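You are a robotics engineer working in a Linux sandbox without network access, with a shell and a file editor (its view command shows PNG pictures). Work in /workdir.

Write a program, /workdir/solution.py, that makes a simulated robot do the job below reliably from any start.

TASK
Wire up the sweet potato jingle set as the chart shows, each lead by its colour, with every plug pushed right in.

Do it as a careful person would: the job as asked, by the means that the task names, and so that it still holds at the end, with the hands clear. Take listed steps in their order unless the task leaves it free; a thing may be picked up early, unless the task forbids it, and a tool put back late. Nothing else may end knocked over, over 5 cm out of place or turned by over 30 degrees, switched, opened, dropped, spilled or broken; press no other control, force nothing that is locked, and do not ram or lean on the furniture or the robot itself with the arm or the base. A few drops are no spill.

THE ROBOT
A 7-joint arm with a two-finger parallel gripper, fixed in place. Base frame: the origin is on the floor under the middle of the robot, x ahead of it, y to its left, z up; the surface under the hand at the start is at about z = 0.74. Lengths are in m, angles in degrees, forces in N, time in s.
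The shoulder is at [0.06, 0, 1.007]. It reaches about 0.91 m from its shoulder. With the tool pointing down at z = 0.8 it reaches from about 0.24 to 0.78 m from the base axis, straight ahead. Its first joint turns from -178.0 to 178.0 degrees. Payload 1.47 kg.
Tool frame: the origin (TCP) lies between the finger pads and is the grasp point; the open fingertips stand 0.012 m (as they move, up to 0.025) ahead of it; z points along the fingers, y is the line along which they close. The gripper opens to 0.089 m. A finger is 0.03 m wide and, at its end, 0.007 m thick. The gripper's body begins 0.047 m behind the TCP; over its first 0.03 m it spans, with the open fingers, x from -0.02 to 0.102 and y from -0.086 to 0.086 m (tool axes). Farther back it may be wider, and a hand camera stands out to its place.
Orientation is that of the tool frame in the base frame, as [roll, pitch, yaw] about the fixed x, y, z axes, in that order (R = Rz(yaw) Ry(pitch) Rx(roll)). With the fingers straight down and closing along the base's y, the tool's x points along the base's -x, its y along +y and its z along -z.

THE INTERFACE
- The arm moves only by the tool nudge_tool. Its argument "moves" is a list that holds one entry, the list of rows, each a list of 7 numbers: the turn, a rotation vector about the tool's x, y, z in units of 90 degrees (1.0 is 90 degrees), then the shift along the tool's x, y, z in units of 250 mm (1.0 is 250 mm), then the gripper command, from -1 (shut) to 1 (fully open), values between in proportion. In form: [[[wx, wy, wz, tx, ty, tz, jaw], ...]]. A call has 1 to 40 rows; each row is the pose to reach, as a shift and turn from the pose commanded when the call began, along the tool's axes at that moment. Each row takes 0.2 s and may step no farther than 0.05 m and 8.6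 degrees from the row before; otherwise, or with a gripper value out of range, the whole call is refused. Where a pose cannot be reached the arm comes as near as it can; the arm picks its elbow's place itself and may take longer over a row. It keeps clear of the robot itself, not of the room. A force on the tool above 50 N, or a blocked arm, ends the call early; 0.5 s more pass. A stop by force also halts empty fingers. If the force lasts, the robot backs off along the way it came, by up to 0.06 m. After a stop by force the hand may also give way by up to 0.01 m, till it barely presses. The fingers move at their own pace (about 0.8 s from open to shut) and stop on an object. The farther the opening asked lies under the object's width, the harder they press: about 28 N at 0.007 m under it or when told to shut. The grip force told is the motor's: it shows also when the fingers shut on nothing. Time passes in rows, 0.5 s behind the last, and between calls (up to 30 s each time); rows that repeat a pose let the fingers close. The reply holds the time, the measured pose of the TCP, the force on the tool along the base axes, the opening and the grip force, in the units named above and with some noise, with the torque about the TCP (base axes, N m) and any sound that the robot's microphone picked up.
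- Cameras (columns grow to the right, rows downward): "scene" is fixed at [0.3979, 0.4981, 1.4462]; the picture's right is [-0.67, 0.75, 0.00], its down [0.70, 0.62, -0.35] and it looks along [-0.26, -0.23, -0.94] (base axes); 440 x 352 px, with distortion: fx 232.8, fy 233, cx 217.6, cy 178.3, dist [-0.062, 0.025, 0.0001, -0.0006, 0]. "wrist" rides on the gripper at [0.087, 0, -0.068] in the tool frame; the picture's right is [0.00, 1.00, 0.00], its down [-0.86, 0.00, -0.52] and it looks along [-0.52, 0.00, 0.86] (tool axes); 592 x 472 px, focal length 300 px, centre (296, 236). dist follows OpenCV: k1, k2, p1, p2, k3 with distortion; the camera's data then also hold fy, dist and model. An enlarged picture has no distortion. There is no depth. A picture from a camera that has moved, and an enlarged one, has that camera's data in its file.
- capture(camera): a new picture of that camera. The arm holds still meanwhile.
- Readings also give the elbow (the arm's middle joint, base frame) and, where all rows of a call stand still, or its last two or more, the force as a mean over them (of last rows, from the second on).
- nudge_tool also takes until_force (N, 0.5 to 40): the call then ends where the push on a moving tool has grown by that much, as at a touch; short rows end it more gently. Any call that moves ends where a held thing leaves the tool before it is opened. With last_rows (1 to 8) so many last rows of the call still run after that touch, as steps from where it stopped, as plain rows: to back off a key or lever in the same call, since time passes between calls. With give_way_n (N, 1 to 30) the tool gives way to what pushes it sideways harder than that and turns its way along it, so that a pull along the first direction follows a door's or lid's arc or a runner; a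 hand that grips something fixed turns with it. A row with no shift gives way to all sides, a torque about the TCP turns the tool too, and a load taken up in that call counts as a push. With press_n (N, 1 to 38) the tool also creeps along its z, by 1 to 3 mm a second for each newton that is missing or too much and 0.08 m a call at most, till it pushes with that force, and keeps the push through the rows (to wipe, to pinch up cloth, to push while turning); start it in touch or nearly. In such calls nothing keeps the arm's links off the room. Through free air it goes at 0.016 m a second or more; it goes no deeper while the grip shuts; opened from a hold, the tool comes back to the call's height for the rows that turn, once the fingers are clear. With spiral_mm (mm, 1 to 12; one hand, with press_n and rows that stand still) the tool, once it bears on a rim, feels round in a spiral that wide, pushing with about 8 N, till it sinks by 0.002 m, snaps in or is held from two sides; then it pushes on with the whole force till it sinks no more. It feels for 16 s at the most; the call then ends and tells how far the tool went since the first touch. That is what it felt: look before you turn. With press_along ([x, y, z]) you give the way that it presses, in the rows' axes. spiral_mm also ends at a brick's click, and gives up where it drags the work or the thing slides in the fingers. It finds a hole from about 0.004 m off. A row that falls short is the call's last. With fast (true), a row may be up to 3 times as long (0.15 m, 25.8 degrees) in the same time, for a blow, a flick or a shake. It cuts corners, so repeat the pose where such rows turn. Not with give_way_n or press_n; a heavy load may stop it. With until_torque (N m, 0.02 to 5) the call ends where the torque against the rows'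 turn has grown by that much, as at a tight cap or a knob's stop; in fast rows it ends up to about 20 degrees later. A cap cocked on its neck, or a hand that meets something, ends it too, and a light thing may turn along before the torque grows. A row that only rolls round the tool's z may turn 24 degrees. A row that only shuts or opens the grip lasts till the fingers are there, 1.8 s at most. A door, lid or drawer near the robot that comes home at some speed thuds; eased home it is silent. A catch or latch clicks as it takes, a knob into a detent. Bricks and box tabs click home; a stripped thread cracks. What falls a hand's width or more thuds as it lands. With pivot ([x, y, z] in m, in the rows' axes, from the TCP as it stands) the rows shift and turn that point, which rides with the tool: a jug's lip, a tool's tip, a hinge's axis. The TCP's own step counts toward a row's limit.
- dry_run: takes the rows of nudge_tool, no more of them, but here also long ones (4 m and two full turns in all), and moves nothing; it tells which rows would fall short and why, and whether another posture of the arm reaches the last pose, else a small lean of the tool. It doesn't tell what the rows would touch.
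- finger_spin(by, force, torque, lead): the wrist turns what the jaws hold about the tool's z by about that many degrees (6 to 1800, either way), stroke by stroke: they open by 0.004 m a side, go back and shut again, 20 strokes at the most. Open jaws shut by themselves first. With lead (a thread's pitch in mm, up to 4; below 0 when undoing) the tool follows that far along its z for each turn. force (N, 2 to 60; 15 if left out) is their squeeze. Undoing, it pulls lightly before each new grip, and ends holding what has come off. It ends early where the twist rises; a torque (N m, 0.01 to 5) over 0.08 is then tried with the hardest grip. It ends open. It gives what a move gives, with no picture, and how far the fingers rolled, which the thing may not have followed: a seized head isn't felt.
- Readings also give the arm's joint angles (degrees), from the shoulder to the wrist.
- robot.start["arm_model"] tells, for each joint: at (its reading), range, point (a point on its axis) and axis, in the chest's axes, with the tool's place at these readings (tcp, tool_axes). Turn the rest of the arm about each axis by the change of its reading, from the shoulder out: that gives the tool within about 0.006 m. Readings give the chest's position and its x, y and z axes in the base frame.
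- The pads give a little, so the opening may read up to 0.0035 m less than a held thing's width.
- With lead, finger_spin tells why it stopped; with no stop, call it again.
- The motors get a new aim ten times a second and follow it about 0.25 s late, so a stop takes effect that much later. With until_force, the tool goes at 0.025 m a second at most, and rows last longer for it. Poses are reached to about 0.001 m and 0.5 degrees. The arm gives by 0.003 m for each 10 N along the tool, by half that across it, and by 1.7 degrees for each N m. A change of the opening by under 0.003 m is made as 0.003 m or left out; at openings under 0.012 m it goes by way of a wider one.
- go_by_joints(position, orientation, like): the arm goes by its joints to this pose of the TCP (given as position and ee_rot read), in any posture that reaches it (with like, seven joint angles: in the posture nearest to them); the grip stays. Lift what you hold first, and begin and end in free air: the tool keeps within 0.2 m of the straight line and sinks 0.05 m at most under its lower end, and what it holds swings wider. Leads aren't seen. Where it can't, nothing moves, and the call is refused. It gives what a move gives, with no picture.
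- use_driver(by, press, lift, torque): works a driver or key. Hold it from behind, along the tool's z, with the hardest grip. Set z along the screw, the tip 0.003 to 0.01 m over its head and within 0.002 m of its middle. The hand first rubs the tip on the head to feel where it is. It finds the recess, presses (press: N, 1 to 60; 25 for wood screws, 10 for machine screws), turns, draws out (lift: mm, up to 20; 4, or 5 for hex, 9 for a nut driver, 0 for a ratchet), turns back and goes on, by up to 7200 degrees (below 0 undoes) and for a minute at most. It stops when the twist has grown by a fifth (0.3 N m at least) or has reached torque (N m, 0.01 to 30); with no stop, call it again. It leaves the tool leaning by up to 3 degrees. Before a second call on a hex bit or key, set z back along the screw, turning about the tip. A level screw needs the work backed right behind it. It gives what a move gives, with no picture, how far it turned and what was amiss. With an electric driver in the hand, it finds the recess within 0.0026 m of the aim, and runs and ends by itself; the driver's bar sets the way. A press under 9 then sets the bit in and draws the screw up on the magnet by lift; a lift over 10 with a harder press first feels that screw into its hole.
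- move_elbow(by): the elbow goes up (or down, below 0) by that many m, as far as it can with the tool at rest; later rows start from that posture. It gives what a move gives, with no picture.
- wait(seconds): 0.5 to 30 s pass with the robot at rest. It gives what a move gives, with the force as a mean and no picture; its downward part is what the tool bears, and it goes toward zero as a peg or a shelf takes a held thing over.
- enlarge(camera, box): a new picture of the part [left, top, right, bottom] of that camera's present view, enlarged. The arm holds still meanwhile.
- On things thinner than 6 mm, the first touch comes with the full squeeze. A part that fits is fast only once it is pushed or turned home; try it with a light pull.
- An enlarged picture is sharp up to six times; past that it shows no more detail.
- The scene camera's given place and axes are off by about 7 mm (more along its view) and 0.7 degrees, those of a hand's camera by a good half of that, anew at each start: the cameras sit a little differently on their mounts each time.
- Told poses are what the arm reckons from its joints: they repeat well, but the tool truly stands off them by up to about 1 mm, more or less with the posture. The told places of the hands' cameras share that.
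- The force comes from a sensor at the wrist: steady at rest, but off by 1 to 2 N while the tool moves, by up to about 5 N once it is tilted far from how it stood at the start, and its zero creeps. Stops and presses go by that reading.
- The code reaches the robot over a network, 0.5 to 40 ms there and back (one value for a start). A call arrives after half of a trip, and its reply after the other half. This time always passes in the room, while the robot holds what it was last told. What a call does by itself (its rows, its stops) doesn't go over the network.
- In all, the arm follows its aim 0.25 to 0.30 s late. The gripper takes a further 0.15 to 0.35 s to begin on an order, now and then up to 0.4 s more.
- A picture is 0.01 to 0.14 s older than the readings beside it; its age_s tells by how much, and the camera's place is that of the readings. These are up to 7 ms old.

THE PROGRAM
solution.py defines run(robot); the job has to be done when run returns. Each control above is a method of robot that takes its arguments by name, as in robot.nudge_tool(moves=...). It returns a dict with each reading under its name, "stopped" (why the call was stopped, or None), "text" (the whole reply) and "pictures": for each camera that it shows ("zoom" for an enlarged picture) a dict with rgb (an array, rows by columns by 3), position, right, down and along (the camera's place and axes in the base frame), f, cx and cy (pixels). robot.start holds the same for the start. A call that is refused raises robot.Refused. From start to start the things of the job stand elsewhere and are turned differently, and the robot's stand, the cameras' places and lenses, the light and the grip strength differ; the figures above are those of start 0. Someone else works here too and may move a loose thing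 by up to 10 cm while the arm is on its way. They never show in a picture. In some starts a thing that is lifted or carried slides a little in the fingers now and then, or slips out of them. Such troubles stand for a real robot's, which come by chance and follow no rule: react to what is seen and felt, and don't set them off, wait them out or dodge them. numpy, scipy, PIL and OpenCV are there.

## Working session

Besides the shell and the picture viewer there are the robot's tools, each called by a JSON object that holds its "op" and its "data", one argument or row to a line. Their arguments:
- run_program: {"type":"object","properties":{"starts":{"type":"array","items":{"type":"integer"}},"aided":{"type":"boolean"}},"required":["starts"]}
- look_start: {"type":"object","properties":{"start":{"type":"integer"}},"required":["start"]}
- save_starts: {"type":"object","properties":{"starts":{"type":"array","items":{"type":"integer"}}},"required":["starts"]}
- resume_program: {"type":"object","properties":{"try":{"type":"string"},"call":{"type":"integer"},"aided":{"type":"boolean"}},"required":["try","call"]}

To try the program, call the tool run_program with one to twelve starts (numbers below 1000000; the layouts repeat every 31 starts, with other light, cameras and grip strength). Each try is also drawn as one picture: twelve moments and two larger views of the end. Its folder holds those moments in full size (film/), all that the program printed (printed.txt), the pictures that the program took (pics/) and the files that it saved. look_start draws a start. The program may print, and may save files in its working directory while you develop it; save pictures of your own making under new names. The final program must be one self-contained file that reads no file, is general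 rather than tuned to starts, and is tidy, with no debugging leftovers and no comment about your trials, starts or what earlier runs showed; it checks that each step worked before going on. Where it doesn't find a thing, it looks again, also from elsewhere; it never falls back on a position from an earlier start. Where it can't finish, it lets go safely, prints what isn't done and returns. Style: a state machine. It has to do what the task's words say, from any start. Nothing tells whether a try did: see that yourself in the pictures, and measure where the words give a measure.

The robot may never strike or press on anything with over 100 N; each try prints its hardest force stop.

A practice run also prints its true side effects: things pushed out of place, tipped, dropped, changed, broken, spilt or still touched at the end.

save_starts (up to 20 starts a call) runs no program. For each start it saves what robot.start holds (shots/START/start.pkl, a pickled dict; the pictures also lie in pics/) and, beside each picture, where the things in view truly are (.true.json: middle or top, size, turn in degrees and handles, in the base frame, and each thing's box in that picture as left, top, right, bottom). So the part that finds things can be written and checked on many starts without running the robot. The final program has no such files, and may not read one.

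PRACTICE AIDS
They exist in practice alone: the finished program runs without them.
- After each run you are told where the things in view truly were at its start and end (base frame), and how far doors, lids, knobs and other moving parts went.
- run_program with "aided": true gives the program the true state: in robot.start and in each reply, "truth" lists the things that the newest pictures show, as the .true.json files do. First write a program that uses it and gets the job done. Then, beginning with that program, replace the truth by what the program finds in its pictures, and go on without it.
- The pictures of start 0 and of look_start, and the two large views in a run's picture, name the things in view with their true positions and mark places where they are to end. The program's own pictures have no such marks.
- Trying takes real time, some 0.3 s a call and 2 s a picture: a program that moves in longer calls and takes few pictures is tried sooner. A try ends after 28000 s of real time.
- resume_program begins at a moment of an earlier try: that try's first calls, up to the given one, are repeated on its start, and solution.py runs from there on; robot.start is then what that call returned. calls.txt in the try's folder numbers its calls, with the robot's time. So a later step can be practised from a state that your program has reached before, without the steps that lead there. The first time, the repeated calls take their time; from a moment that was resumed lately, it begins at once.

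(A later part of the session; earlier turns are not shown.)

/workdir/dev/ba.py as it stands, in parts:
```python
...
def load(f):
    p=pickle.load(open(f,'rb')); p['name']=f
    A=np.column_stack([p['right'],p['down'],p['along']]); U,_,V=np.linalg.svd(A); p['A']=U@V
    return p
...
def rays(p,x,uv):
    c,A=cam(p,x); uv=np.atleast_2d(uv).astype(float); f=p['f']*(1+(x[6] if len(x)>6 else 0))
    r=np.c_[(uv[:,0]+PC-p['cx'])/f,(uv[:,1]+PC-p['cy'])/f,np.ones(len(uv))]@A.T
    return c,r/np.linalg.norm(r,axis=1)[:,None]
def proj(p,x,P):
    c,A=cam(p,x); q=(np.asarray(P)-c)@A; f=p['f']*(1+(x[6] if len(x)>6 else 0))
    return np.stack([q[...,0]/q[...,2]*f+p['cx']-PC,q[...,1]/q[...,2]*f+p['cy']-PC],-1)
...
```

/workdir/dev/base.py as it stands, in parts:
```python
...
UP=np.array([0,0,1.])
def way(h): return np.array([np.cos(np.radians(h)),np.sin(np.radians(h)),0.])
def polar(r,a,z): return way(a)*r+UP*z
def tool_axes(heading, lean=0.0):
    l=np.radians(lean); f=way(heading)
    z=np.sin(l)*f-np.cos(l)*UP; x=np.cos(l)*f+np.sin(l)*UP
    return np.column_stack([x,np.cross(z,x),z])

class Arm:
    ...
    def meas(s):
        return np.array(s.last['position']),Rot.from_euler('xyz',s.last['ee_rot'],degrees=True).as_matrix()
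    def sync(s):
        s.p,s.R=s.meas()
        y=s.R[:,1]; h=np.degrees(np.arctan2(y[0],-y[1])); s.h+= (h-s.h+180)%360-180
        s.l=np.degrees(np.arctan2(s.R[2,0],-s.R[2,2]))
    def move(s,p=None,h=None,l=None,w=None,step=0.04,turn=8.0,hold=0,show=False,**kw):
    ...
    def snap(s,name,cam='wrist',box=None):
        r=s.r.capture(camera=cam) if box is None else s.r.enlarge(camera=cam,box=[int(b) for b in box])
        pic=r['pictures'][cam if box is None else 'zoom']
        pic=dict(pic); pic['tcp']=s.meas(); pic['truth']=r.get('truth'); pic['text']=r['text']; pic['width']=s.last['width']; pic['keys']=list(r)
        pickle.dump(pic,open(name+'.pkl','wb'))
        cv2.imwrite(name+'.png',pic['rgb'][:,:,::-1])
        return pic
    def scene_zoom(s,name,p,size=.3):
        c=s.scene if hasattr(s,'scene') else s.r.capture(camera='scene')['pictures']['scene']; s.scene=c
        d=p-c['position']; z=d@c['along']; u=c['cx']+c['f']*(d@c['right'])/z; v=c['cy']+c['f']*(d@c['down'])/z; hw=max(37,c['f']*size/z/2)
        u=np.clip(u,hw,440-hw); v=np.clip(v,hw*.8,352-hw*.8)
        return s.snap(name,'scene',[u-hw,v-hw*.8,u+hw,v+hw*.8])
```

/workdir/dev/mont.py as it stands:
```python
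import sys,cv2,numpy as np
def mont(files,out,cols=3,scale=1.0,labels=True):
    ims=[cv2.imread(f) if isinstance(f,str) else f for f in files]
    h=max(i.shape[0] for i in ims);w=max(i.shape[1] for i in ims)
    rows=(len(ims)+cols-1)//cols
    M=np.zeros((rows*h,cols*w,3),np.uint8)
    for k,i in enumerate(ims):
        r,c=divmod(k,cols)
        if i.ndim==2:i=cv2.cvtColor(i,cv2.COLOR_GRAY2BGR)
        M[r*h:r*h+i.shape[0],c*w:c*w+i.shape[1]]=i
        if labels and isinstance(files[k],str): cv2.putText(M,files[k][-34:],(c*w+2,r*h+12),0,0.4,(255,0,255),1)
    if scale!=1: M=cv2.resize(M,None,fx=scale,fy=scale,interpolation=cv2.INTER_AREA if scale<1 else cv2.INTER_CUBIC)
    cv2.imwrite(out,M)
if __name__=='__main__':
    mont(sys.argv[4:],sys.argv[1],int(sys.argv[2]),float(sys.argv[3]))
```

View /tmp/m1.png

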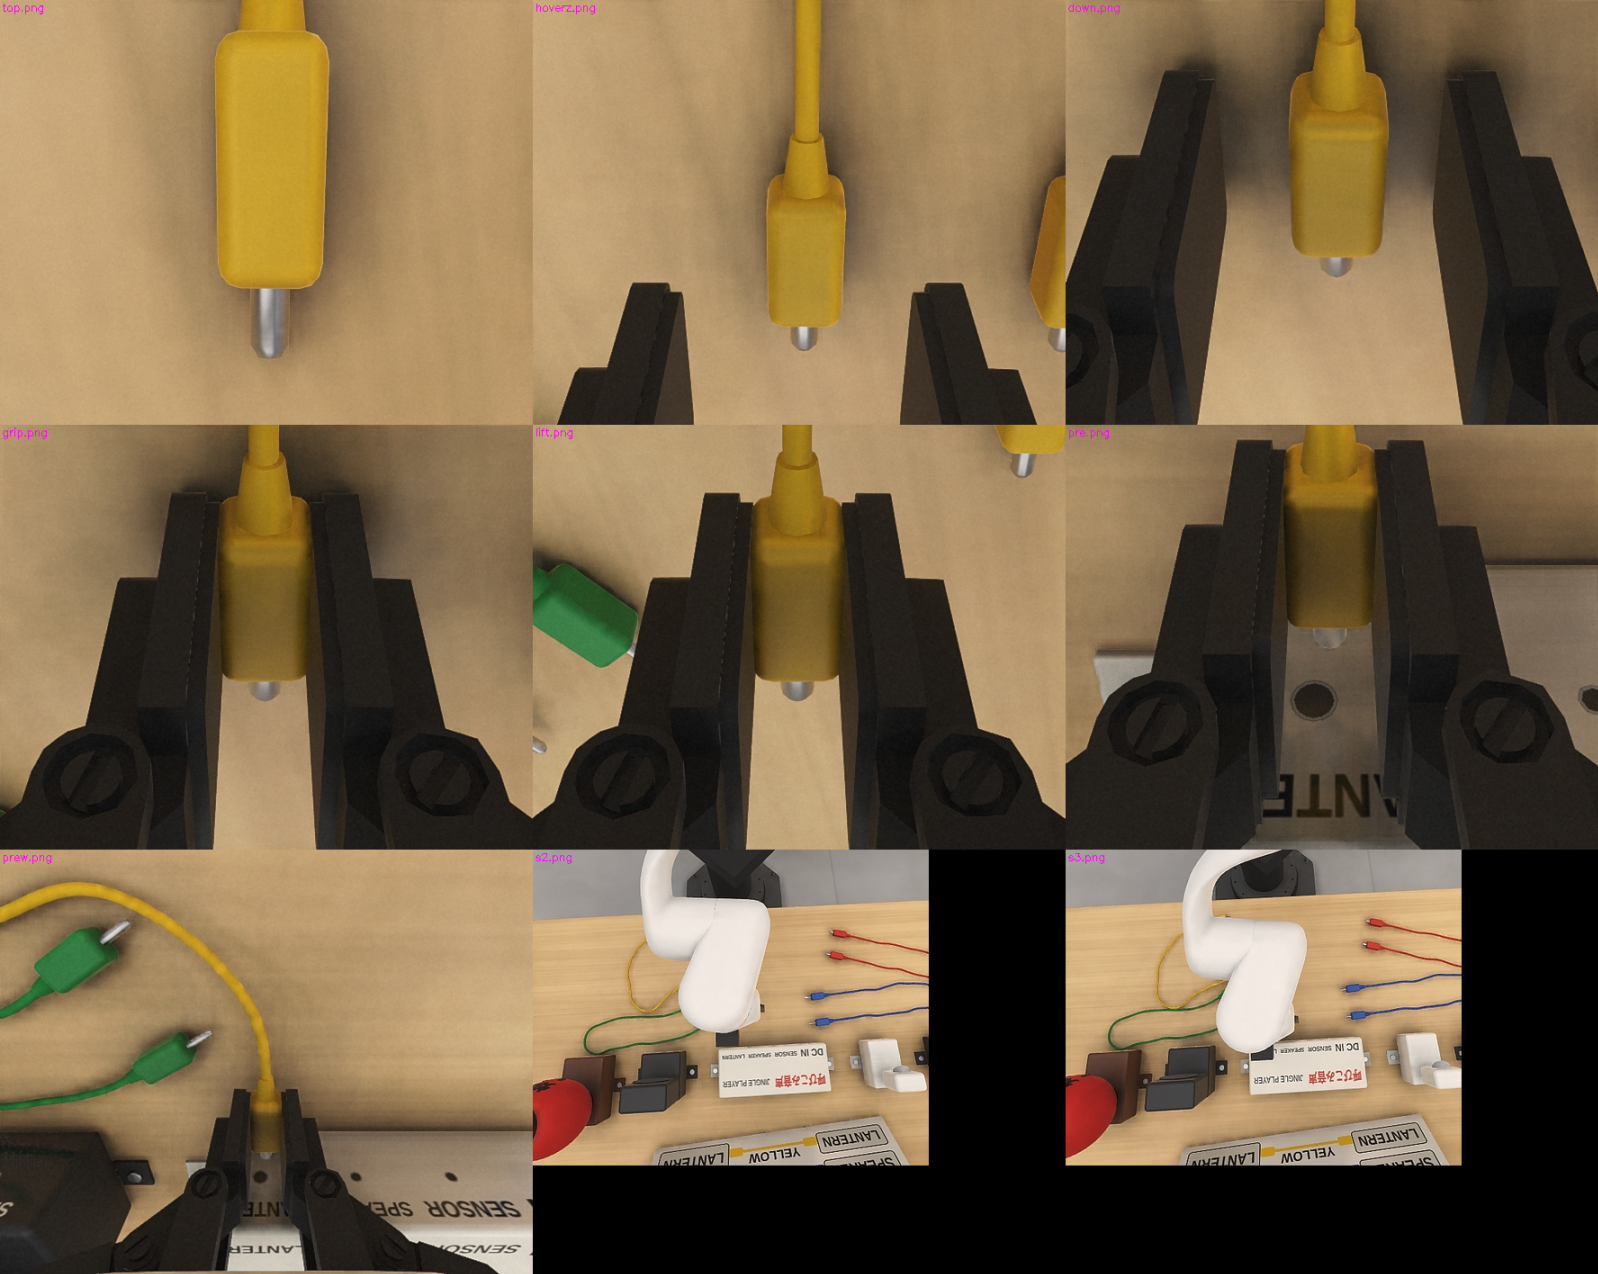

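```bash
cd /workdir; cat > /tmp/t.py <<'E'
import sys;sys.path.insert(0,'dev')
from ba import *
x=np.load('/tmp/x0.npy'); np.set_printoptions(precision=1,suppress=True)
def onz(p,uv,z):
    c,r=rays(p,x,uv); return c+r[0]*(z-c[2])/r[0,2]
h=np.radians(122); B=np.array([[np.cos(h),np.sin(h),0],[-np.sin(h),np.cos(h),0]]); O=np.array([.41,.269,0])
p=load('runs/006_start0/top.pkl')
for n,uv,z in [('back',(272,31),.752),('front',(270,288),.752),('tip',(269,359),.747),('l',(216,160),.752),('r',(326,160),.752),('pl',(250,310),.747),('pr',(289,310),.747),('rl',(238,28),.747),('rr',(306,28),.747)]:
    print(n,B@(onz(p,np.array(uv)/.9,z)-O)*1e3)
p=load('runs/006_start0/hoverz.pkl')
for n,uv,z in [('endl',(791-533,143),.747),('endr',(823-533,143),.747),('cl',(795-533,110),.747),('cr',(819-533,110),.747)]:
    print(n,B@(onz(p,np.array(uv)/.9,z)-O)*1e3)
E
python3 /tmp/t.py
cat dev/base.py > solution.py; cat >> solution.py <<'E'
def plugs(r,c):
    return [(t['centre'],t['yaw'],t['tilt']) for t in r.get('truth') if t['name']==c+' plug']
def run(robot):
    a=Arm(robot)
    S=np.array([.4378,.4791,.770]); f=way(44.7); r=way(44.7-90)
    a.p=S-f*.033+UP*.019; a.h=44.7-180; a.l=0; a.R=tool_axes(a.h,0); p0=a.p.copy()
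    for dy,dz in [(-3,0),(0,0),(1,0),(6,0),(5,0),(2.6,3),(2.6,-4),(2.6,-1)]:
        print('TRY',dy,dz)
        q=p0+r*dy*1e-3+UP*dz*1e-3
        a.move(q,hold=1)
        a.move(q+f*.022,step=.001,until_force=4)
        mp=a.meas()[0]; print('   went',np.round([(mp-p0)@f,(mp-p0)@r,(mp-p0)[2]],4),a.last['force'],plugs(a.last,'yellow'))
        a.move(q,step=.003)
    a.snap('al',box=[196,260,396,420])
    for k in range(4,26,1):
        a.move(q+f*k*1e-3,hold=2,show=True)
        mp=a.meas()[0]; F=np.array(a.last['force']); print('   went',np.round([(mp-p0)@f,(mp-p0)@r,(mp-p0)[2]],4),np.round([F@f,F@r,F[2]],1),plugs(a.last,'yellow'))
        if -F@f>40: break
    a.snap('in',box=[196,260,396,420])
    a.move(a.meas()[0],hold=2)
    a.move(w=.026,hold=3)
    a.snap('rel',box=[196,260,396,420])
    a.move(a.p+UP*.06); a.snap('up'); a.move(a.p+f*.09); p=a.snap('upz',box=[216,0,376,128]); print(plugs(p,'yellow'))
    a.move(polar(.45,70,.95),138-180,0)
    a.move(polar(.45,70,.95),138-180,-50,hold=1)
    a.scene_zoom('prof0',a.p-a.R[:,2]*.1,.4)
    a.last=robot.nudge_tool(moves=[[[0,0,(i+1)/12*-80/90,0,0,0,a.jaw] for i in range(12)]])
    mp,mR=a.meas(); a.scene_zoom('prof1',mp-mR[:,2]*.1,.4)
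E
```

```text
back [-13.6   1.1]
front [13.7  1.1]
tip [23.1  1.1]
l [-0.7 -5.7]
r [-0.7  8. ]
pl [16.8 -1.6]
pr [16.8  3.8]
rl [-14.4  -3. ]
rr [-14.5   5.3]
endl [-23.9  -1.5]
endr [-24.   4.]
cl [-30.1  -0.8]
cr [-30.1   3.2]
```

{"op": "resume_program", "data": {
  "try": "runs/006_start0",
  "call": 23,
  "aided": true
}}

```text
start 0: the program ran to its end; ended at 110 s after 61 calls; force stops 0; side effects: none; picture: runs/007_start0/film.png
truly, at the start (base frame, m): red lead middle [0.062, 0.629, 0.743]; red plug middle [0.109, 0.493, 0.747], turned -151.0 degrees; red plug middle [0.155, 0.518, 0.747], turned -151.0 degrees; green lead middle [0.548, 0.313, 0.743]; green plug middle [0.419, 0.359, 0.747], turned 75.0 degrees; green plug middle [0.433, 0.41, 0.747], turned 75.0 degrees; blue lead middle [0.16, 0.653, 0.743]; blue plug middle [0.253, 0.539, 0.747], turned -131.0 degrees; blue plug middle [0.287, 0.578, 0.747], turned -131.0 degrees; yellow lead middle [0.462, 0.134, 0.743]; yellow plug middle [0.365, 0.241, 0.747], turned 32.0 degrees; yellow plug middle [0.41, 0.269, 0.747], turned 32.0 degrees
truly, at the end (base frame, m): red lead middle [0.062, 0.629, 0.743]; red plug middle [0.109, 0.493, 0.747], turned -151.0 degrees; red plug middle [0.155, 0.518, 0.747], turned -151.0 degrees; green lead middle [0.549, 0.313, 0.743]; green plug middle [0.42, 0.359, 0.747], turned 76.0 degrees; green plug middle [0.433, 0.41, 0.747], turned 75.0 degrees; blue lead middle [0.16, 0.653, 0.743]; blue plug middle [0.253, 0.539, 0.747], turned -131.0 degrees; blue plug middle [0.287, 0.578, 0.747], turned -131.0 degrees; yellow lead middle [0.44, 0.287, 0.743]; yellow plug middle [0.302, 0.227, 0.747], turned 74.0 degrees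; yellow plug middle [0.388, 0.464, 0.747], turned -2.0 degrees
 None t 93.0 real 1.2
mean force: [-17.08, -18.1, 7.0] | torque: [-0.23, 0.2, -0.02] | joints allow a turn about the tool's z of: [20.0, -360.0]
   went [ 0.0115  0.0027 -0.0036] [-25.2   0.9   7.1] [([0.303, 0.227, 0.747], 73.0, 90), ([0.424, 0.462, 0.766], -45.0, 89)]
move [0.4325 0.4702 0.788 ] err [-8.  -8.1 -2.6] [-0.4   1.8  -0.09] F [-19.3, -19.2, 7.4] w 0.0139 28.1 q [74, 40, -27, 96, 22, 51, 173] None t 94.2 real 1.0
mean force: [-18.85, -19.02, 7.29] | torque: [-0.24, 0.24, 0.01] | joints allow a turn about the tool's z of: [20.0, -360.0]
   went [ 0.0116  0.0027 -0.0036] [-27.2   0.1   7.4] [([0.303, 0.227, 0.747], 73.0, 90), ([0.424, 0.462, 0.766], -45.0, 88)]
move [0.4332 0.4709 0.788 ] err [-8.7 -8.8 -2.6] [-0.4   1.9   0.11] F [-20.6, -21.7, 8.5] w 0.0139 27.8 q [74, 40, -27, 95, 22, 52, 173] None t 95.3 real 1.1
mean force: [-20.24, -21.05, 8.21] | torque: [-0.27, 0.24, -0.01] | joints allow a turn about the tool's z of: [20.0, -360.0]
   went [ 0.0116  0.0027 -0.0036] [-29.9   0.9   8.5] [([0.303, 0.227, 0.747], 73.0, 90), ([0.424, 0.462, 0.766], -45.0, 88)]
move [0.4339 0.4716 0.788 ] err [-9.4 -9.4 -2.7] [-0.4   1.9   0.11] F [-20.6, -21.6, 8.4] w 0.0139 27.8 q [74, 40, -27, 95, 22, 52, 173] None t 96.5 real 1.0
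mean force: [-20.54, -21.64, 8.41] | torque: [-0.27, 0.24, -0.01] | joints allow a turn about the tool's z of: [20.0, -360.0]
   went [ 0.0117  0.0027 -0.0037] [-29.8   0.9   8.4] [([0.303, 0.227, 0.747], 73.0, 90), ([0.424, 0.462, 0.766], -45.0, 88)]
move [0.4245 0.4622 0.7853] err [-0.3 -0.4 -0.5] [-0.4  0.2  0. ] F [-2.1, -1.9, -0.9] w 0.0139 27.9 q [74, 39, -27, 98, 23, 49, 172] None t 97.7 real 1.7
move [0.4245 0.4622 0.7853] err [ 0.1 -0.1  0. ] [-0.4  0.2  0. ] F [0.0, 0.0, -0.2] w 0.0261 0.0 q [74, 39, -27, 98, 23, 49, 172] None t 99.4 real 2.4
move [0.4245 0.4622 0.8453] err [ 0.5 -0.3 -0.2] [-0.4  0.2  0. ] F [-0.2, -0.2, -0.2] w 0.0261 0.0 q [76, 33, -29, 96, 19, 56, 174] None t 100.4 real 0.6
move [0.4885 0.5255 0.8453] err [ 1.2 -0.6  0.3] [-0.2  0.2  0. ] F [-0.1, 0.2, -0.2] w 0.0261 0.1 q [65, 52, -26, 63, 22, 69, 176] None t 101.6 real 0.7
[([0.302, 0.227, 0.747], 74.0, 90), ([0.388, 0.464, 0.747], -2.0, 90)]
move [0.1539 0.4229 0.95  ] err [ 0.4 -0.8  1.9] [ 0.  -0.3  0.4] F [-0.1, 0.5, 0.1] w 0.0261 0.0 q [90, -6, -12, 126, -1, 60, 121] None t 104.6 real 1.6
move [0.1539 0.4229 0.95  ] err [ 1.2 -0.2  1.5] [ 0.2 -0.3  0. ] F [-0.6, -0.4, -0.5] w 0.0261 0.1 q [95, -12, -36, 141, 57, 54, 63] None t 106.7 real 1.1
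```

```bash
cd /workdir/runs/007_start0; grep -E "TRY|went" printed.txt | sed 's/\[(\[0.3[0-9, .]*\], [0-9.]*, 90), //' | cut -c1-120; grep -i -E "sound|click|thud" printed.txt; python3 ../../dev/mont.py /tmp/m1.png 3 0.8 al.png in.png rel.png up.png prof0.png prof1.png
```

```text
TRY -3 0
   went [ 0.0109 -0.0041  0.0004] [-0.7, -0.4, -0.6] ([0.419, 0.467, 0.77], -45.0, 90)]
TRY 0 0
   went [0.0111 0.0008 0.0009] [-0.2, -0.5, -0.2] ([0.423, 0.463, 0.771], -45.0, 90)]
TRY 1 0
   went [ 0.0111  0.0003 -0.0013] [-0.5, -0.2, -0.6] ([0.422, 0.464, 0.769], -45.0, 90)]
TRY 6 0
   went [ 0.0114  0.0058 -0.0001] [-0.3, -0.4, -0.6] ([0.426, 0.46, 0.77], -45.0, 90)]
TRY 5 0
   went [0.0112 0.0053 0.0009] [-0.6, -0.5, -0.6] ([0.425, 0.46, 0.771], -45.0, 90)]
TRY 2.6 3
   went [0.0124 0.0019 0.0029] [-0.6, -0.4, -0.2] ([0.424, 0.463, 0.773], -45.0, 90)]
TRY 2.6 -4
   went [ 0.0112  0.0031 -0.0045] [-0.4, -0.3, -0.4] ([0.424, 0.462, 0.765], -45.0, 90)]
TRY 2.6 -1
   went [ 0.0112  0.0016 -0.0009] [-0.9, -0.7, -0.1] ([0.423, 0.463, 0.769], -45.0, 90)]
   went [ 0.004   0.0026 -0.001 ] [ 0.1 -0.1 -0.4] ([0.418, 0.457, 0.769], -45.0, 90)]
   went [ 0.0048  0.0028 -0.0012] [-0.1 -0.3 -0.4] ([0.419, 0.458, 0.769], -45.0, 90)]
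   went [ 0.0058  0.0028 -0.0013] [-0.1 -0.2 -0.4] ([0.42, 0.458, 0.769], -45.0, 90)]
   went [ 0.0069  0.0028 -0.0011] [-0.3  0.  -0.5] ([0.421, 0.459, 0.769], -45.0, 90)]
   went [ 0.0078  0.0027 -0.0002] [-0.  -0.1 -0.5] ([0.421, 0.46, 0.77], -45.0, 90)]
   went [ 0.0088  0.003  -0.0004] [-0.1  0.  -0.4] ([0.422, 0.46, 0.77], -45.0, 90)]
   went [ 0.0098  0.0029 -0.0004] [ 0.   0.  -0.6] ([0.423, 0.461, 0.769], -45.0, 90)]
   went [ 0.0108  0.0029 -0.0006] [-0.1 -0.3 -0.5] ([0.424, 0.462, 0.769], -45.0, 90)]
   went [ 0.0111  0.0029 -0.0008] [-2.8 -0.1 -0.1] ([0.424, 0.462, 0.769], -45.0, 90)]
   went [ 0.0112  0.0029 -0.0009] [-5.9 -0.   1.3] ([0.424, 0.462, 0.769], -45.0, 90)]
   went [ 0.0112  0.0029 -0.0011] [-8.1 -0.   2. ] ([0.424, 0.462, 0.769], -45.0, 90)]
   went [ 0.0114  0.0027 -0.0016] [-10.    0.2   2.5] ([0.424, 0.462, 0.768], -45.0, 90)]
   went [ 0.0114  0.0027 -0.0017] [-12.2   0.1   3. ] ([0.424, 0.462, 0.768], -45.0, 89)]
   went [ 0.0114  0.0029 -0.0025] [-14.3   0.2   3.7] ([0.424, 0.462, 0.768], -45.0, 89)]
   went [ 0.0115  0.0029 -0.0025] [-16.1   0.    4. ] ([0.424, 0.462, 0.768], -45.0, 89)]
   went [ 0.0115  0.0029 -0.0025] [-18.2   0.1   5. ] ([0.424, 0.462, 0.768], -45.0, 89)]
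   went [ 0.0116  0.0029 -0.0027] [-20.4   0.1   5.7] ([0.424, 0.462, 0.767], -45.0, 89)]
   went [ 0.0117  0.0029 -0.003 ] [-22.8   0.    6.3] ([0.424, 0.462, 0.767], -45.0, 89)]
   went [ 0.0115  0.0027 -0.0036] [-25.2   0.9   7.1] ([0.424, 0.462, 0.766], -45.0, 89)]
   went [ 0.0116  0.0027 -0.0036] [-27.2   0.1   7.4] ([0.424, 0.462, 0.766], -45.0, 88)]
   went [ 0.0116  0.0027 -0.0036] [-29.9   0.9   8.5] ([0.424, 0.462, 0.766], -45.0, 88)]
   went [ 0.0117  0.0027 -0.0037] [-29.8   0.9   8.4] ([0.424, 0.462, 0.766], -45.0, 88)]
```

View /tmp/m1.png

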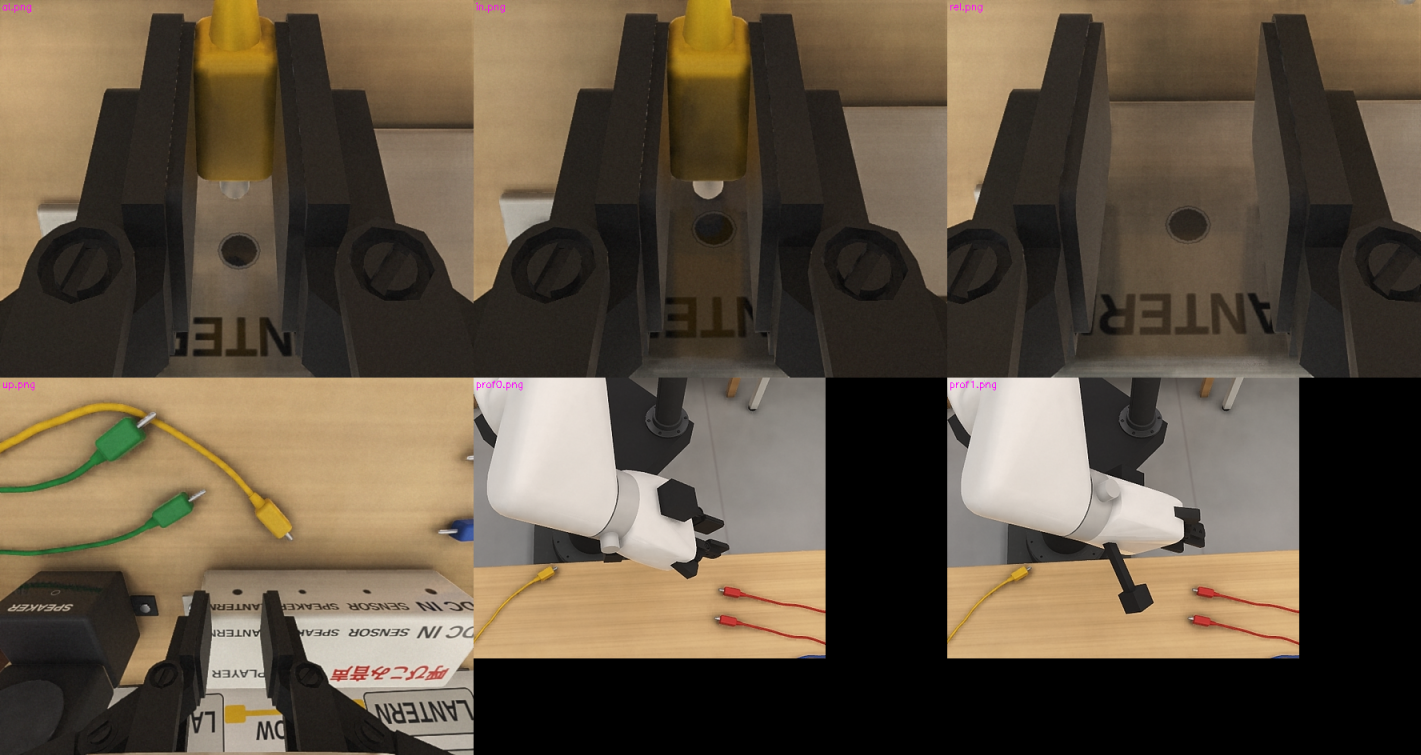

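```bash
cd /workdir; cat dev/base.py > solution.py; cat >> solution.py <<'E'
def plugs(r,c):
    return [(t['centre'],t['yaw'],t['tilt']) for t in r.get('truth') if t['name']==c+' plug'][-1]
def run(robot):
    a=Arm(robot)
    S=np.array([.4378,.4791,.770]); f=way(44.7); r=way(44.7-90)
    a.p=S-f*.033+UP*.019; a.h=44.7-180; a.l=0; a.R=tool_axes(a.h,0); p0=a.p.copy()
    def rep():
        mp=a.meas()[0]; F=np.array(a.last['force']); print('   went',np.round([(mp-p0)@f,(mp-p0)@r,(mp-p0)[2]],4),np.round([F@f,F@r,F[2]],1),plugs(a.last,'yellow'))
    q=p0+r*2.4e-3+UP*2.5e-3
    a.move(q,hold=2)
    a.snap('al',box=[196,260,396,420])
    for k in range(8,40,1):
        a.move(q+f*k*1e-3,hold=2,show=True); rep()
        if -np.array(a.last['force'])@f>40: break
    a.snap('in',box=[196,260,396,420])
    print('TRY pull')
    for k in range(k,-8,-2):
        a.move(q+f*k*1e-3,hold=1,show=True); rep()
    a.snap('out',box=[196,260,396,420])
    for dy,dz in [(0,0),(1.5,0),(0,-2.5),(-2.5,2)]:
        print('TRY',dy,dz)
        a.move(q+r*dy*1e-3+UP*dz*1e-3+f*.008,hold=2); rep()
        a.move(hold=4,press_n=30,press_along=[-1,0,0],spiral_mm=4,show=True); rep(); a.sync()
        a.move(q-f*.008,step=.002); rep()
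E
```

```text
(no output)
```

{"op": "resume_program", "data": {
  "try": "runs/006_start0",
  "call": 23,
  "aided": true
}}

```text
start 0: the program ran to its end; ended at 138 s after 66 calls; force stops 0; side effects: jg yellow lead b is still touched; picture: runs/008_start0/film.png
truly, at the start (base frame, m): red lead middle [0.062, 0.629, 0.743]; red plug middle [0.109, 0.493, 0.747], turned -151.0 degrees; red plug middle [0.155, 0.518, 0.747], turned -151.0 degrees; green lead middle [0.548, 0.313, 0.743]; green plug middle [0.419, 0.359, 0.747], turned 75.0 degrees; green plug middle [0.433, 0.41, 0.747], turned 75.0 degrees; blue lead middle [0.16, 0.653, 0.743]; blue plug middle [0.253, 0.539, 0.747], turned -131.0 degrees; blue plug middle [0.287, 0.578, 0.747], turned -131.0 degrees; yellow lead middle [0.462, 0.134, 0.743]; yellow plug middle [0.365, 0.241, 0.747], turned 32.0 degrees; yellow plug middle [0.41, 0.269, 0.747], turned 32.0 degrees
truly, at the end (base frame, m): red lead middle [0.062, 0.629, 0.743]; red plug middle [0.109, 0.493, 0.747], turned -151.0 degrees; red plug middle [0.155, 0.518, 0.747], turned -151.0 degrees; green lead middle [0.549, 0.313, 0.743]; green plug middle [0.42, 0.361, 0.747], turned 74.0 degrees; green plug middle [0.433, 0.41, 0.747], turned 75.0 degrees; blue lead middle [0.16, 0.653, 0.743]; blue plug middle [0.253, 0.539, 0.747], turned -131.0 degrees; blue plug middle [0.287, 0.578, 0.747], turned -131.0 degrees; yellow lead middle [0.433, 0.289, 0.747]; yellow plug middle [0.305, 0.227, 0.747], turned 72.0 degrees; yellow plug middle [0.408, 0.447, 0.773], turned -45.0 degrees; wiring chart middle [0.565, 0.7, 0.873], turned -41.0 degrees
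0.2  0.  -0.5] [-0.2  0.1 -0. ] F [0.0, 0.0, -0.4] w 0.0139 27.8 q [76, 36, -27, 102, 21, 49, 173] None t 114.7 real 6.2
   went [-0.0079  0.0025  0.002 ] [ 0.   0.  -0.4] ([0.409, 0.447, 0.773], -45.0, 92)
TRY 0 -2.5
move [0.4217 0.4598 0.789 ] err [ 0.1 -0.   0.2] [-0.2  0.1 -0. ] F [-0.1, 0.1, -0.5] w 0.0139 27.5 q [74, 39, -27, 97, 22, 50, 173] None t 115.9 real 2.0
   went [0.0081 0.0025 0.0002] [-0.  -0.1 -0.5] ([0.42, 0.459, 0.771], -45.0, 92)
move [0.4217 0.4598 0.789 ] err [7.6 8.2 2.7] [-0.7  1.1  0. ] F [-0.8, -0.9, -0.7] w 0.0139 27.9 q [72, 41, -26, 93, 22, 54, 173] stopped in row 5: it sank and bears again, or is held from two sides; the commanded pose is now the measured one t 122.3 real 10.5
mean force: [-6.18, -5.14, 3.48] | torque: [-0.01, 0.03, 0.0] | joints allow a turn about the tool's z of: [20.0, -360.0] | the tool went since the first touch: [0.0034, 0.0044, 0.0026] | stopped in row 5: it sank and bears again, or is held from two sides; the commanded pose is now the measured one
   went [0.0192 0.0019 0.0027] [-1.2  0.1 -0.7] ([0.427, 0.467, 0.773], -45.0, 91)
move [0.4103 0.4486 0.7915] err [ 0.2  0.5 -0.3] [-0.2   0.1  -0.03] F [-0.1, 0.1, -0.6] w 0.0139 28.0 q [75, 36, -27, 100, 21, 50, 173] None t 125.6 real 6.2
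   went [-0.0075  0.0021  0.0022] [-0.  -0.1 -0.6] ([0.408, 0.447, 0.773], -45.0, 91)
TRY -2.5 2
move [0.42   0.4616 0.7935] err [-0.3  0.6 -0.5] [-0.2  -0.   -0.03] F [-0.2, 0.2, -0.4] w 0.0139 27.4 q [74, 39, -26, 96, 21, 53, 174] None t 126.8 real 2.2
   went [ 0.0082 -0.0007  0.004 ] [-0.  -0.3 -0.4] ([0.418, 0.461, 0.775], -45.0, 91)
move [0.42   0.4616 0.7935] err [ 8.8  6.6 -1.5] [ 1.    0.7  -0.03] F [-1.1, -1.0, -0.1] w 0.0139 27.3 q [73, 41, -27, 92, 20, 55, 175] stopped in row 5: it sank and bears again, or is held from two sides; the commanded pose is now the measured one t 134.7 real 12.0
mean force: [-7.36, -7.53, -1.06] | torque: [0.06, -0.09, 0.02] | joints allow a turn about the tool's z of: [10.0, -360.0] | the tool went since the first touch: [0.0027, 0.0021, 0.0001] | stopped in row 5: it sank and bears again, or is held from two sides; the commanded pose is now the measured one
   went [0.0189 0.0014 0.003 ] [-1.5 -0.1 -0.1] ([0.427, 0.466, 0.774], -45.0, 91)
move [0.4103 0.4486 0.7915] err [ 0.2  0.2 -0.2] [ 0.    0.1  -0.05] F [-0.2, 0.0, -0.5] w 0.0139 27.7 q [75, 37, -27, 100, 21, 52, 174] None t 138.1 real 6.6
   went [-0.0077  0.0023  0.0023] [-0.1 -0.1 -0.5] ([0.408, 0.447, 0.773], -45.0, 91)
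```

```bash
cd /workdir/runs/008_start0; grep -v "^move" printed.txt | sed -E 's/(mean force|torque|joints allow[^:]*): \[[^]]*\]( \| )?//g' | grep -v '^$'| cut -c1-300;  python3 ../../dev/mont.py /tmp/m1.png 3 0.8 al.png in.png out.png
```

```text
   went [0.008  0.0013 0.0031] [ 0.1 -0.  -0.3] ([0.421, 0.461, 0.773], -45.0, 90)
   went [0.0089 0.0013 0.0031] [ 0.1 -0.3 -0.3] ([0.421, 0.461, 0.773], -45.0, 90)
   went [0.01   0.0013 0.003 ] [-0.2 -0.1 -0.5] ([0.422, 0.462, 0.773], -45.0, 90)
   went [0.0109 0.0013 0.0029] [ 0.   0.  -0.4] ([0.423, 0.463, 0.773], -45.0, 90)
   went [0.0117 0.0014 0.0029] [-0.8 -0.5 -0.3] ([0.423, 0.463, 0.773], -45.0, 90)
   went [0.0123 0.0015 0.0028] [-1.9 -0.2 -0.4] ([0.424, 0.464, 0.773], -45.0, 90)
   went [0.013  0.0014 0.003 ] [-3.6 -0.3  0.2] ([0.424, 0.464, 0.773], -45.0, 90)
   went [0.013  0.0014 0.003 ] [-6.4 -0.3  1.6] ([0.424, 0.464, 0.773], -45.0, 90)
   went [0.0131 0.0014 0.0031] [-8.9 -0.4  2.7] ([0.424, 0.464, 0.773], -45.0, 90)
   went [0.0131 0.0014 0.0031] [-11.2  -0.4   3.8] ([0.424, 0.464, 0.773], -45.0, 90)
   went [0.0131 0.0014 0.0032] [-13.6  -0.2   4.9] ([0.424, 0.464, 0.773], -45.0, 90)
   went [0.0133 0.0014 0.0033] [-15.8  -0.2   5.9] ([0.424, 0.464, 0.773], -45.0, 89)
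   went [0.0133 0.0014 0.0033] [-18.5   0.    7.1] ([0.424, 0.464, 0.773], -45.0, 89)
   went [0.0134 0.0014 0.0034] [-21.1  -0.    8.2] ([0.424, 0.464, 0.774], -45.0, 89)
   went [0.0134 0.0014 0.0034] [-23.7   0.2   9.2] ([0.424, 0.464, 0.774], -45.0, 89)
   went [0.0136 0.0014 0.0035] [-26.1   0.2  10.3] ([0.424, 0.464, 0.774], -45.0, 89)
   went [0.0136 0.0014 0.0035] [-28.4   0.1  11.3] ([0.424, 0.464, 0.774], -45.0, 89)
   went [0.0137 0.0014 0.0035] [-30.3   0.4  12.1] ([0.424, 0.464, 0.774], -45.0, 89)
   went [0.0141 0.0014 0.0032] [-30.3   0.2  12.1] ([0.424, 0.464, 0.773], -45.0, 90)
   went [0.0146 0.0015 0.0023] [-30.8   0.2  11.2] ([0.424, 0.464, 0.773], -45.0, 91)
   went [0.0194 0.0016 0.0024] [-21.9   0.4   6.8] ([0.428, 0.467, 0.773], -45.0, 93)
   went [0.0194 0.0016 0.0024] [-26.7   0.6   8.7] ([0.428, 0.467, 0.773], -45.0, 93)
   went [0.0194 0.0016 0.0024] [-29.6   0.7   9.7] ([0.428, 0.467, 0.773], -45.0, 93)
   went [0.0194 0.0016 0.0024] [-29.6   0.7   9.6] ([0.428, 0.467, 0.773], -45.0, 93)
   went [0.0194 0.0016 0.0024] [-32.6   1.8  10.9] ([0.428, 0.467, 0.773], -45.0, 93)
   went [0.0194 0.0016 0.0024] [-35.5   1.9  11.9] ([0.428, 0.467, 0.773], -45.0, 93)
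   went [0.0194 0.0016 0.0024] [-38.4   2.   13.1] ([0.428, 0.467, 0.773], -45.0, 93)
   went [0.0194 0.0016 0.0024] [-41.3   1.9  14.1] ([0.428, 0.467, 0.773], -45.0, 93)
TRY pull
   went [0.0194 0.0016 0.0024] [-41.2   2.1  14.3] ([0.428, 0.467, 0.773], -45.0, 93)
   went [0.0194 0.0016 0.0024] [-38.5   1.9  13.2] ([0.428, 0.467, 0.773], -45.0, 93)
   went [0.0194 0.0016 0.0023] [-32.5   0.7  10.8] ([0.428, 0.467, 0.773], -45.0, 93)
   went [0.0194 0.0016 0.0023] [-26.7   0.6   8.7] ([0.428, 0.467, 0.773], -45.0, 93)
   went [0.0194 0.0016 0.0023] [-21.3   0.5   6.4] ([0.428, 0.467, 0.773], -45.0, 93)
   went [0.0194 0.0016 0.0023] [-15.6   0.2   4.3] ([0.428, 0.467, 0.773], -45.0, 93)
   went [0.0194 0.0016 0.0023] [-10.    0.3   2.2] ([0.428, 0.467, 0.773], -45.0, 93)
   went [0.0194 0.0017 0.0023] [-4.8  0.2  0.2] ([0.428, 0.467, 0.773], -45.0, 93)
   went [0.0193 0.0016 0.0022] [ 0.1 -0.  -2.8] ([0.428, 0.467, 0.773], -45.0, 93)
   went [0.0192 0.0017 0.0021] [ 5.4 -0.2 -5. ] ([0.428, 0.467, 0.773], -45.0, 94)
   went [0.0191 0.0017 0.0021] [11.  -0.4 -7.2] ([0.428, 0.467, 0.773], -45.0, 94)
   went [0.0121 0.0009 0.0021] [ 0.   0.1 -0.3] ([0.422, 0.463, 0.773], -45.0, 94)
   went [0.0113 0.0013 0.0032] [-0.1 -0.1 -0.6] ([0.422, 0.462, 0.774], -45.0, 94)
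   went [0.009  0.0015 0.0029] [-0.1 -0.1 -0.5] ([0.42, 0.46, 0.774], -45.0, 94)
   went [0.0071 0.002  0.003 ] [-0.  -0.1 -0.5] ([0.419, 0.458, 0.774], -45.0, 94)
   went [0.0052 0.0021 0.0032] [ 0.1 -0.  -0.6] ([0.418, 0.457, 0.774], -45.0, 94)
   went [0.0027 0.0019 0.003 ] [ 0.1  0.2 -0.6] ([0.416, 0.456, 0.773], -45.0, 94)
   went [0.0009 0.002  0.0031] [-0.1  0.1 -0.7] ([0.415, 0.454, 0.774], -45.0, 94)
   went [-0.0011  0.0019  0.0031] [-0.2 -0.2 -0.3] ([0.413, 0.453, 0.773], -45.0, 94)
   went [-0.0035  0.0018  0.0027] [-0.1  0.3 -0.4] ([0.412, 0.451, 0.773], -45.0, 94)
   went [-0.005   0.0015  0.003 ] [-0.1 -0.3 -0.5] ([0.41, 0.45, 0.774], -45.0, 94)
   went [-0.0069  0.0014  0.0032] [-0.  -0.1 -0.5] ([0.409, 0.449, 0.774], -45.0, 94)
TRY 0 0
   went [0.0076 0.0016 0.0028] [ 0.   0.1 -0.6] ([0.419, 0.459, 0.773], -45.0, 94)
the tool went since the first touch: [0.002, 0.0021, 0.0002] | stopped in row 5: it sank and bears again, or is held from two sides; the commanded pose is now the measured one
   went [0.0194 0.0017 0.0022] [-0.7  0.  -0.5] ([0.428, 0.467, 0.773], -45.0, 93)
   went [-0.0075  0.0024  0.0023] [-0.1 -0.3 -0.5] ([0.409, 0.448, 0.773], -45.0, 93)
TRY 1.5 0
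   went [0.0083 0.0036 0.0027] [-0.1 -0.4 -0.3] ([0.421, 0.458, 0.773], -45.0, 93)
the tool went since the first touch: [0.0027, 0.0029, 0.0006] | stopped in row 5: it sank and bears again, or is held from two sides; the commanded pose is now the measured one
   went [0.0194 0.0017 0.0024] [-2.3 -0.4 -0.9] ([0.427, 0.467, 0.773], -45.0, 92)
   went [-0.0079  0.0025  0.002 ] [ 0.   0.  -0.4] ([0.409, 0.447, 0.773], -45.0, 92)
TRY 0 -2.5
   went [0.0081 0.0025 0.0002] [-0.  -0.1 -0.5] ([0.42, 0.459, 0.771], -45.0, 92)
the tool went since the first touch: [0.0034, 0.0044, 0.0026] | stopped in row 5: it sank and bears again, or is held from two sides; the commanded pose is now the measured one
   went [0.0192 0.0019 0.0027] [-1.2  0.1 -0.7] ([0.427, 0.467, 0.773], -45.0, 91)
   went [-0.0075  0.0021  0.0022] [-0.  -0.1 -0.6] ([0.408, 0.447, 0.773], -45.0, 91)
TRY -2.5 2
   went [ 0.0082 -0.0007  0.004 ] [-0.  -0.3 -0.4] ([0.418, 0.461, 0.775], -45.0, 91)
the tool went since the first touch: [0.0027, 0.0021, 0.0001] | stopped in row 5: it sank and bears again, or is held from two sides; the commanded pose is now the measured one
   went [0.0189 0.0014 0.003 ] [-1.5 -0.1 -0.1] ([0.427, 0.466, 0.774], -45.0, 91)
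   went [-0.0077  0.0023  0.0023] [-0.1 -0.1 -0.5] ([0.408, 0.447, 0.773], -45.0, 91)
```

View /tmp/m1.png

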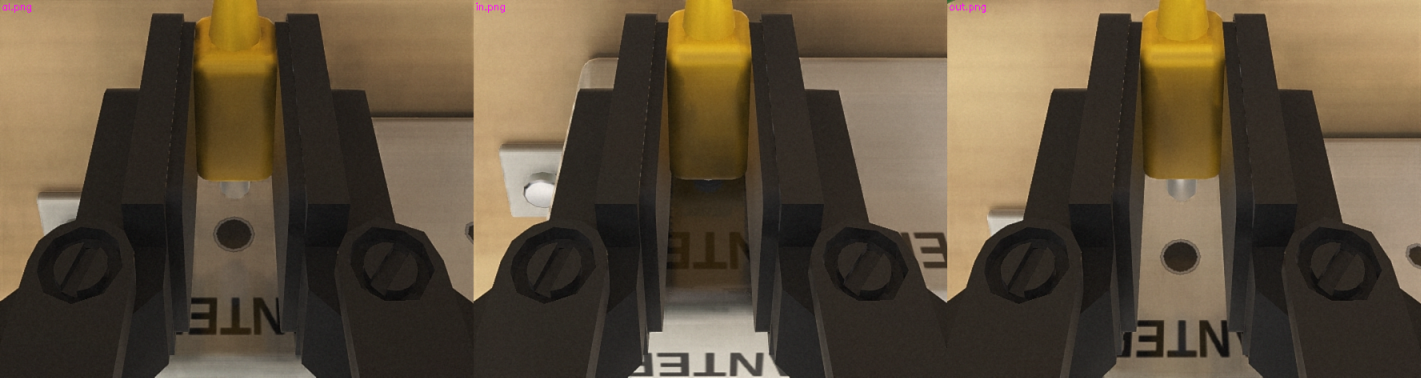

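```bash
cd /workdir; cat > /tmp/t.py <<'E'
import sys;sys.path.insert(0,'dev')
from ba import *
from mont import mont
x=np.load('/tmp/x0.npy'); np.set_printoptions(precision=1,suppress=True)
p=load('runs/007_start0/prof1.pkl'); o,R=p['tcp']
print(R.T@(p['position']-o))
def rect(p,x,o,a,b,na,nb,g=40):
    P=o+a*np.arange(na)[None,:,None]+b*np.arange(nb)[:,None,None]
    uv=proj(p,x,P).astype(np.float32); im=cv2.remap((255*(p['rgb'][:,:,::-1]/255.)**.6).astype(np.uint8),uv[...,0],uv[...,1],cv2.INTER_CUBIC)
    for k in range(0,max(na,nb),g):
        if k<na: im[::4,k]=(255,0,255)
        if k<nb: im[k,::4]=(255,0,255)
    return im
ims=[]
for n in ['runs/007_start0/prof1.pkl','runs/007_start0/prof0.pkl','runs/006_start0/s2.pkl','runs/004_start0/sc.pkl']:
    p=load(n); o,R=p['tcp']; z=np.zeros(6)
    c=proj(p,z,o-R[:,2]*.08); k=3.2*1e3*np.linalg.norm(o-p['position'])/p['f']*.8
    M=np.array([[k,0,350-k*c[0]],[0,k,300-k*c[1]]]); im=cv2.warpAffine((255*(p['rgb'][:,:,::-1]/255.)**.6).astype(np.uint8),M,(700,600),flags=cv2.INTER_CUBIC)
    for cx,cz,hx,hy,hz in [(.087,-.068,.015,.015,.015),(-.05,-.11,.015,.02,.015),(0,.012,.015,.02,.0125)]:
        C=np.array([o+R@[cx+a,b,cz+c] for a in(-hx,hx) for b in(-hy,hy) for c in(-hz,hz)]); uv=proj(p,z,C)*k+M[:,2]
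        for i in range(8):
            for j in(1,2,4):
                if i&j==0: cv2.line(im,tuple(int(v*16) for v in uv[i]),tuple(int(v*16) for v in uv[i|j]),(255,255,0),1,16,4)
    ims.append(im)
mont(ims,'/tmp/m1.png',2,.8)
S=pickle.load(open('/tmp/S.pkl','rb')); h=np.radians(45.3); f=np.array([np.cos(h),np.sin(h),0]); r=np.array([np.sin(h),-np.cos(h),0]); o=S['lant'].copy(); o[2]=.74
# fit an ellipsoid to the lantern's outline
obs=[]
for n in ['runs/005_start0/spkB.pkl','runs/005_start0/lantB.pkl','runs/005_start0/lantA.pkl','runs/004_start0/lant.pkl','runs/004_start0/front.pkl']:
    p=load(n); a=p['rgb'].astype(float); m=((a[...,0]>2.2*a[...,1])&(a[...,0]>70)&(a[...,0]-a[...,1]>70)).astype(np.uint8)
    c=max(cv2.findContours(m,0,1)[0],key=cv2.contourArea); c=cv2.convexHull(c)[:,0]; c=c[(c[:,0]>2)&(c[:,0]<589)&(c[:,1]>2)&(c[:,1]<469)]
    obs.append(rays(p,x,c))
def res(v):
    C=o+f*v[0]+[0,0,v[1]]; s=np.array([1,1,v[2]/v[3]]); out=[]
    for c,d in obs:
        d=d*s; d/=np.linalg.norm(d,axis=1)[:,None]; out.append(np.linalg.norm(np.cross((C-c)*s,d),axis=1)-v[2])
    return np.concatenate(out)*1e3
q=least_squares(res,[.055,.14,.04,.08],loss='cauchy',x_scale=1e-3); print(q.x*1e3,np.median(abs(q.fun)))
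E
python3 /tmp/t.py
```

```text
[ 0.2 -0.3 -0.4]
[ 77.8 143.4  50.6  80.4] 1.002100158422857
```

View /tmp/m1.png

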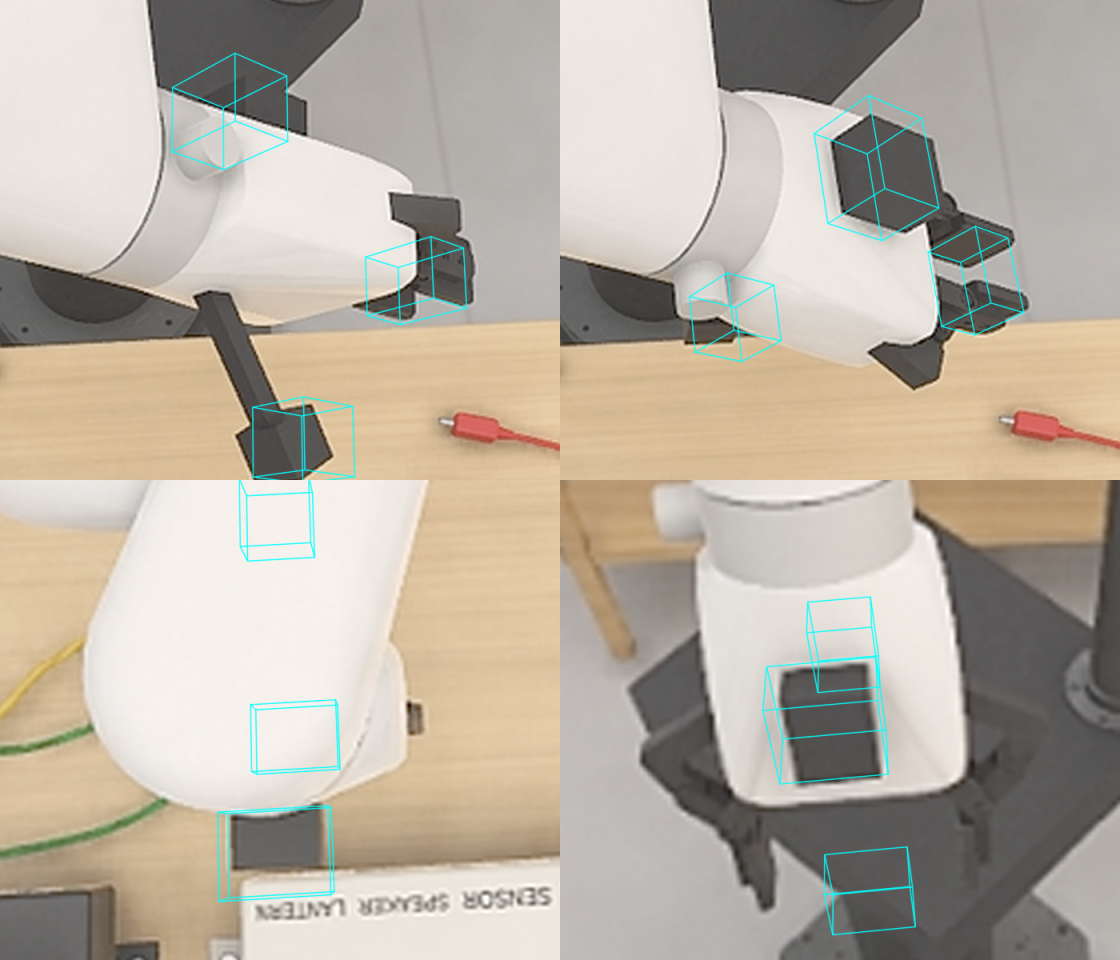

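```bash
cd /workdir; cat dev/base.py > solution.py; cat >> solution.py <<'E'
def run(robot):
    a=Arm(robot)
    az=np.degrees(np.arctan2(a.p[1],a.p[0]))
    a.move(polar(.43,az,1.14),az,12,w=.014,hold=1)
    p=a.snap('o1')
    c=np.mean([t['centre'] for t in p['truth'] if 'plug' in t['name']],0); az=np.degrees(np.arctan2(c[1],c[0]))
    a.move(polar(.43,az,1.14),az,12,hold=1)
    a.snap('o2'); a.snap('o2l',box=[0,0,340,272]); a.snap('o2r',box=[252,0,592,272])
    a.move(polar(np.hypot(*c[:2])-.03,az+8,.86),az+90,0,hold=1)
    a.snap('f14',box=[216,240,376,368])
    a.move(w=.0888,hold=4)
    a.snap('f88',box=[86,136,506,472])
    a.move(polar(.40,az+5,1.03),az+180-30,28,hold=1); a.snap('ur')
    a.move(polar(.40,az+8,1.03),az+180-5,28,hold=1); a.snap('uc')
    a.move(polar(.44,az+28,1.03),az+180+5,28,hold=1); a.snap('ul')
    print('\n'*1500)
E
```

```text
(no output)
```

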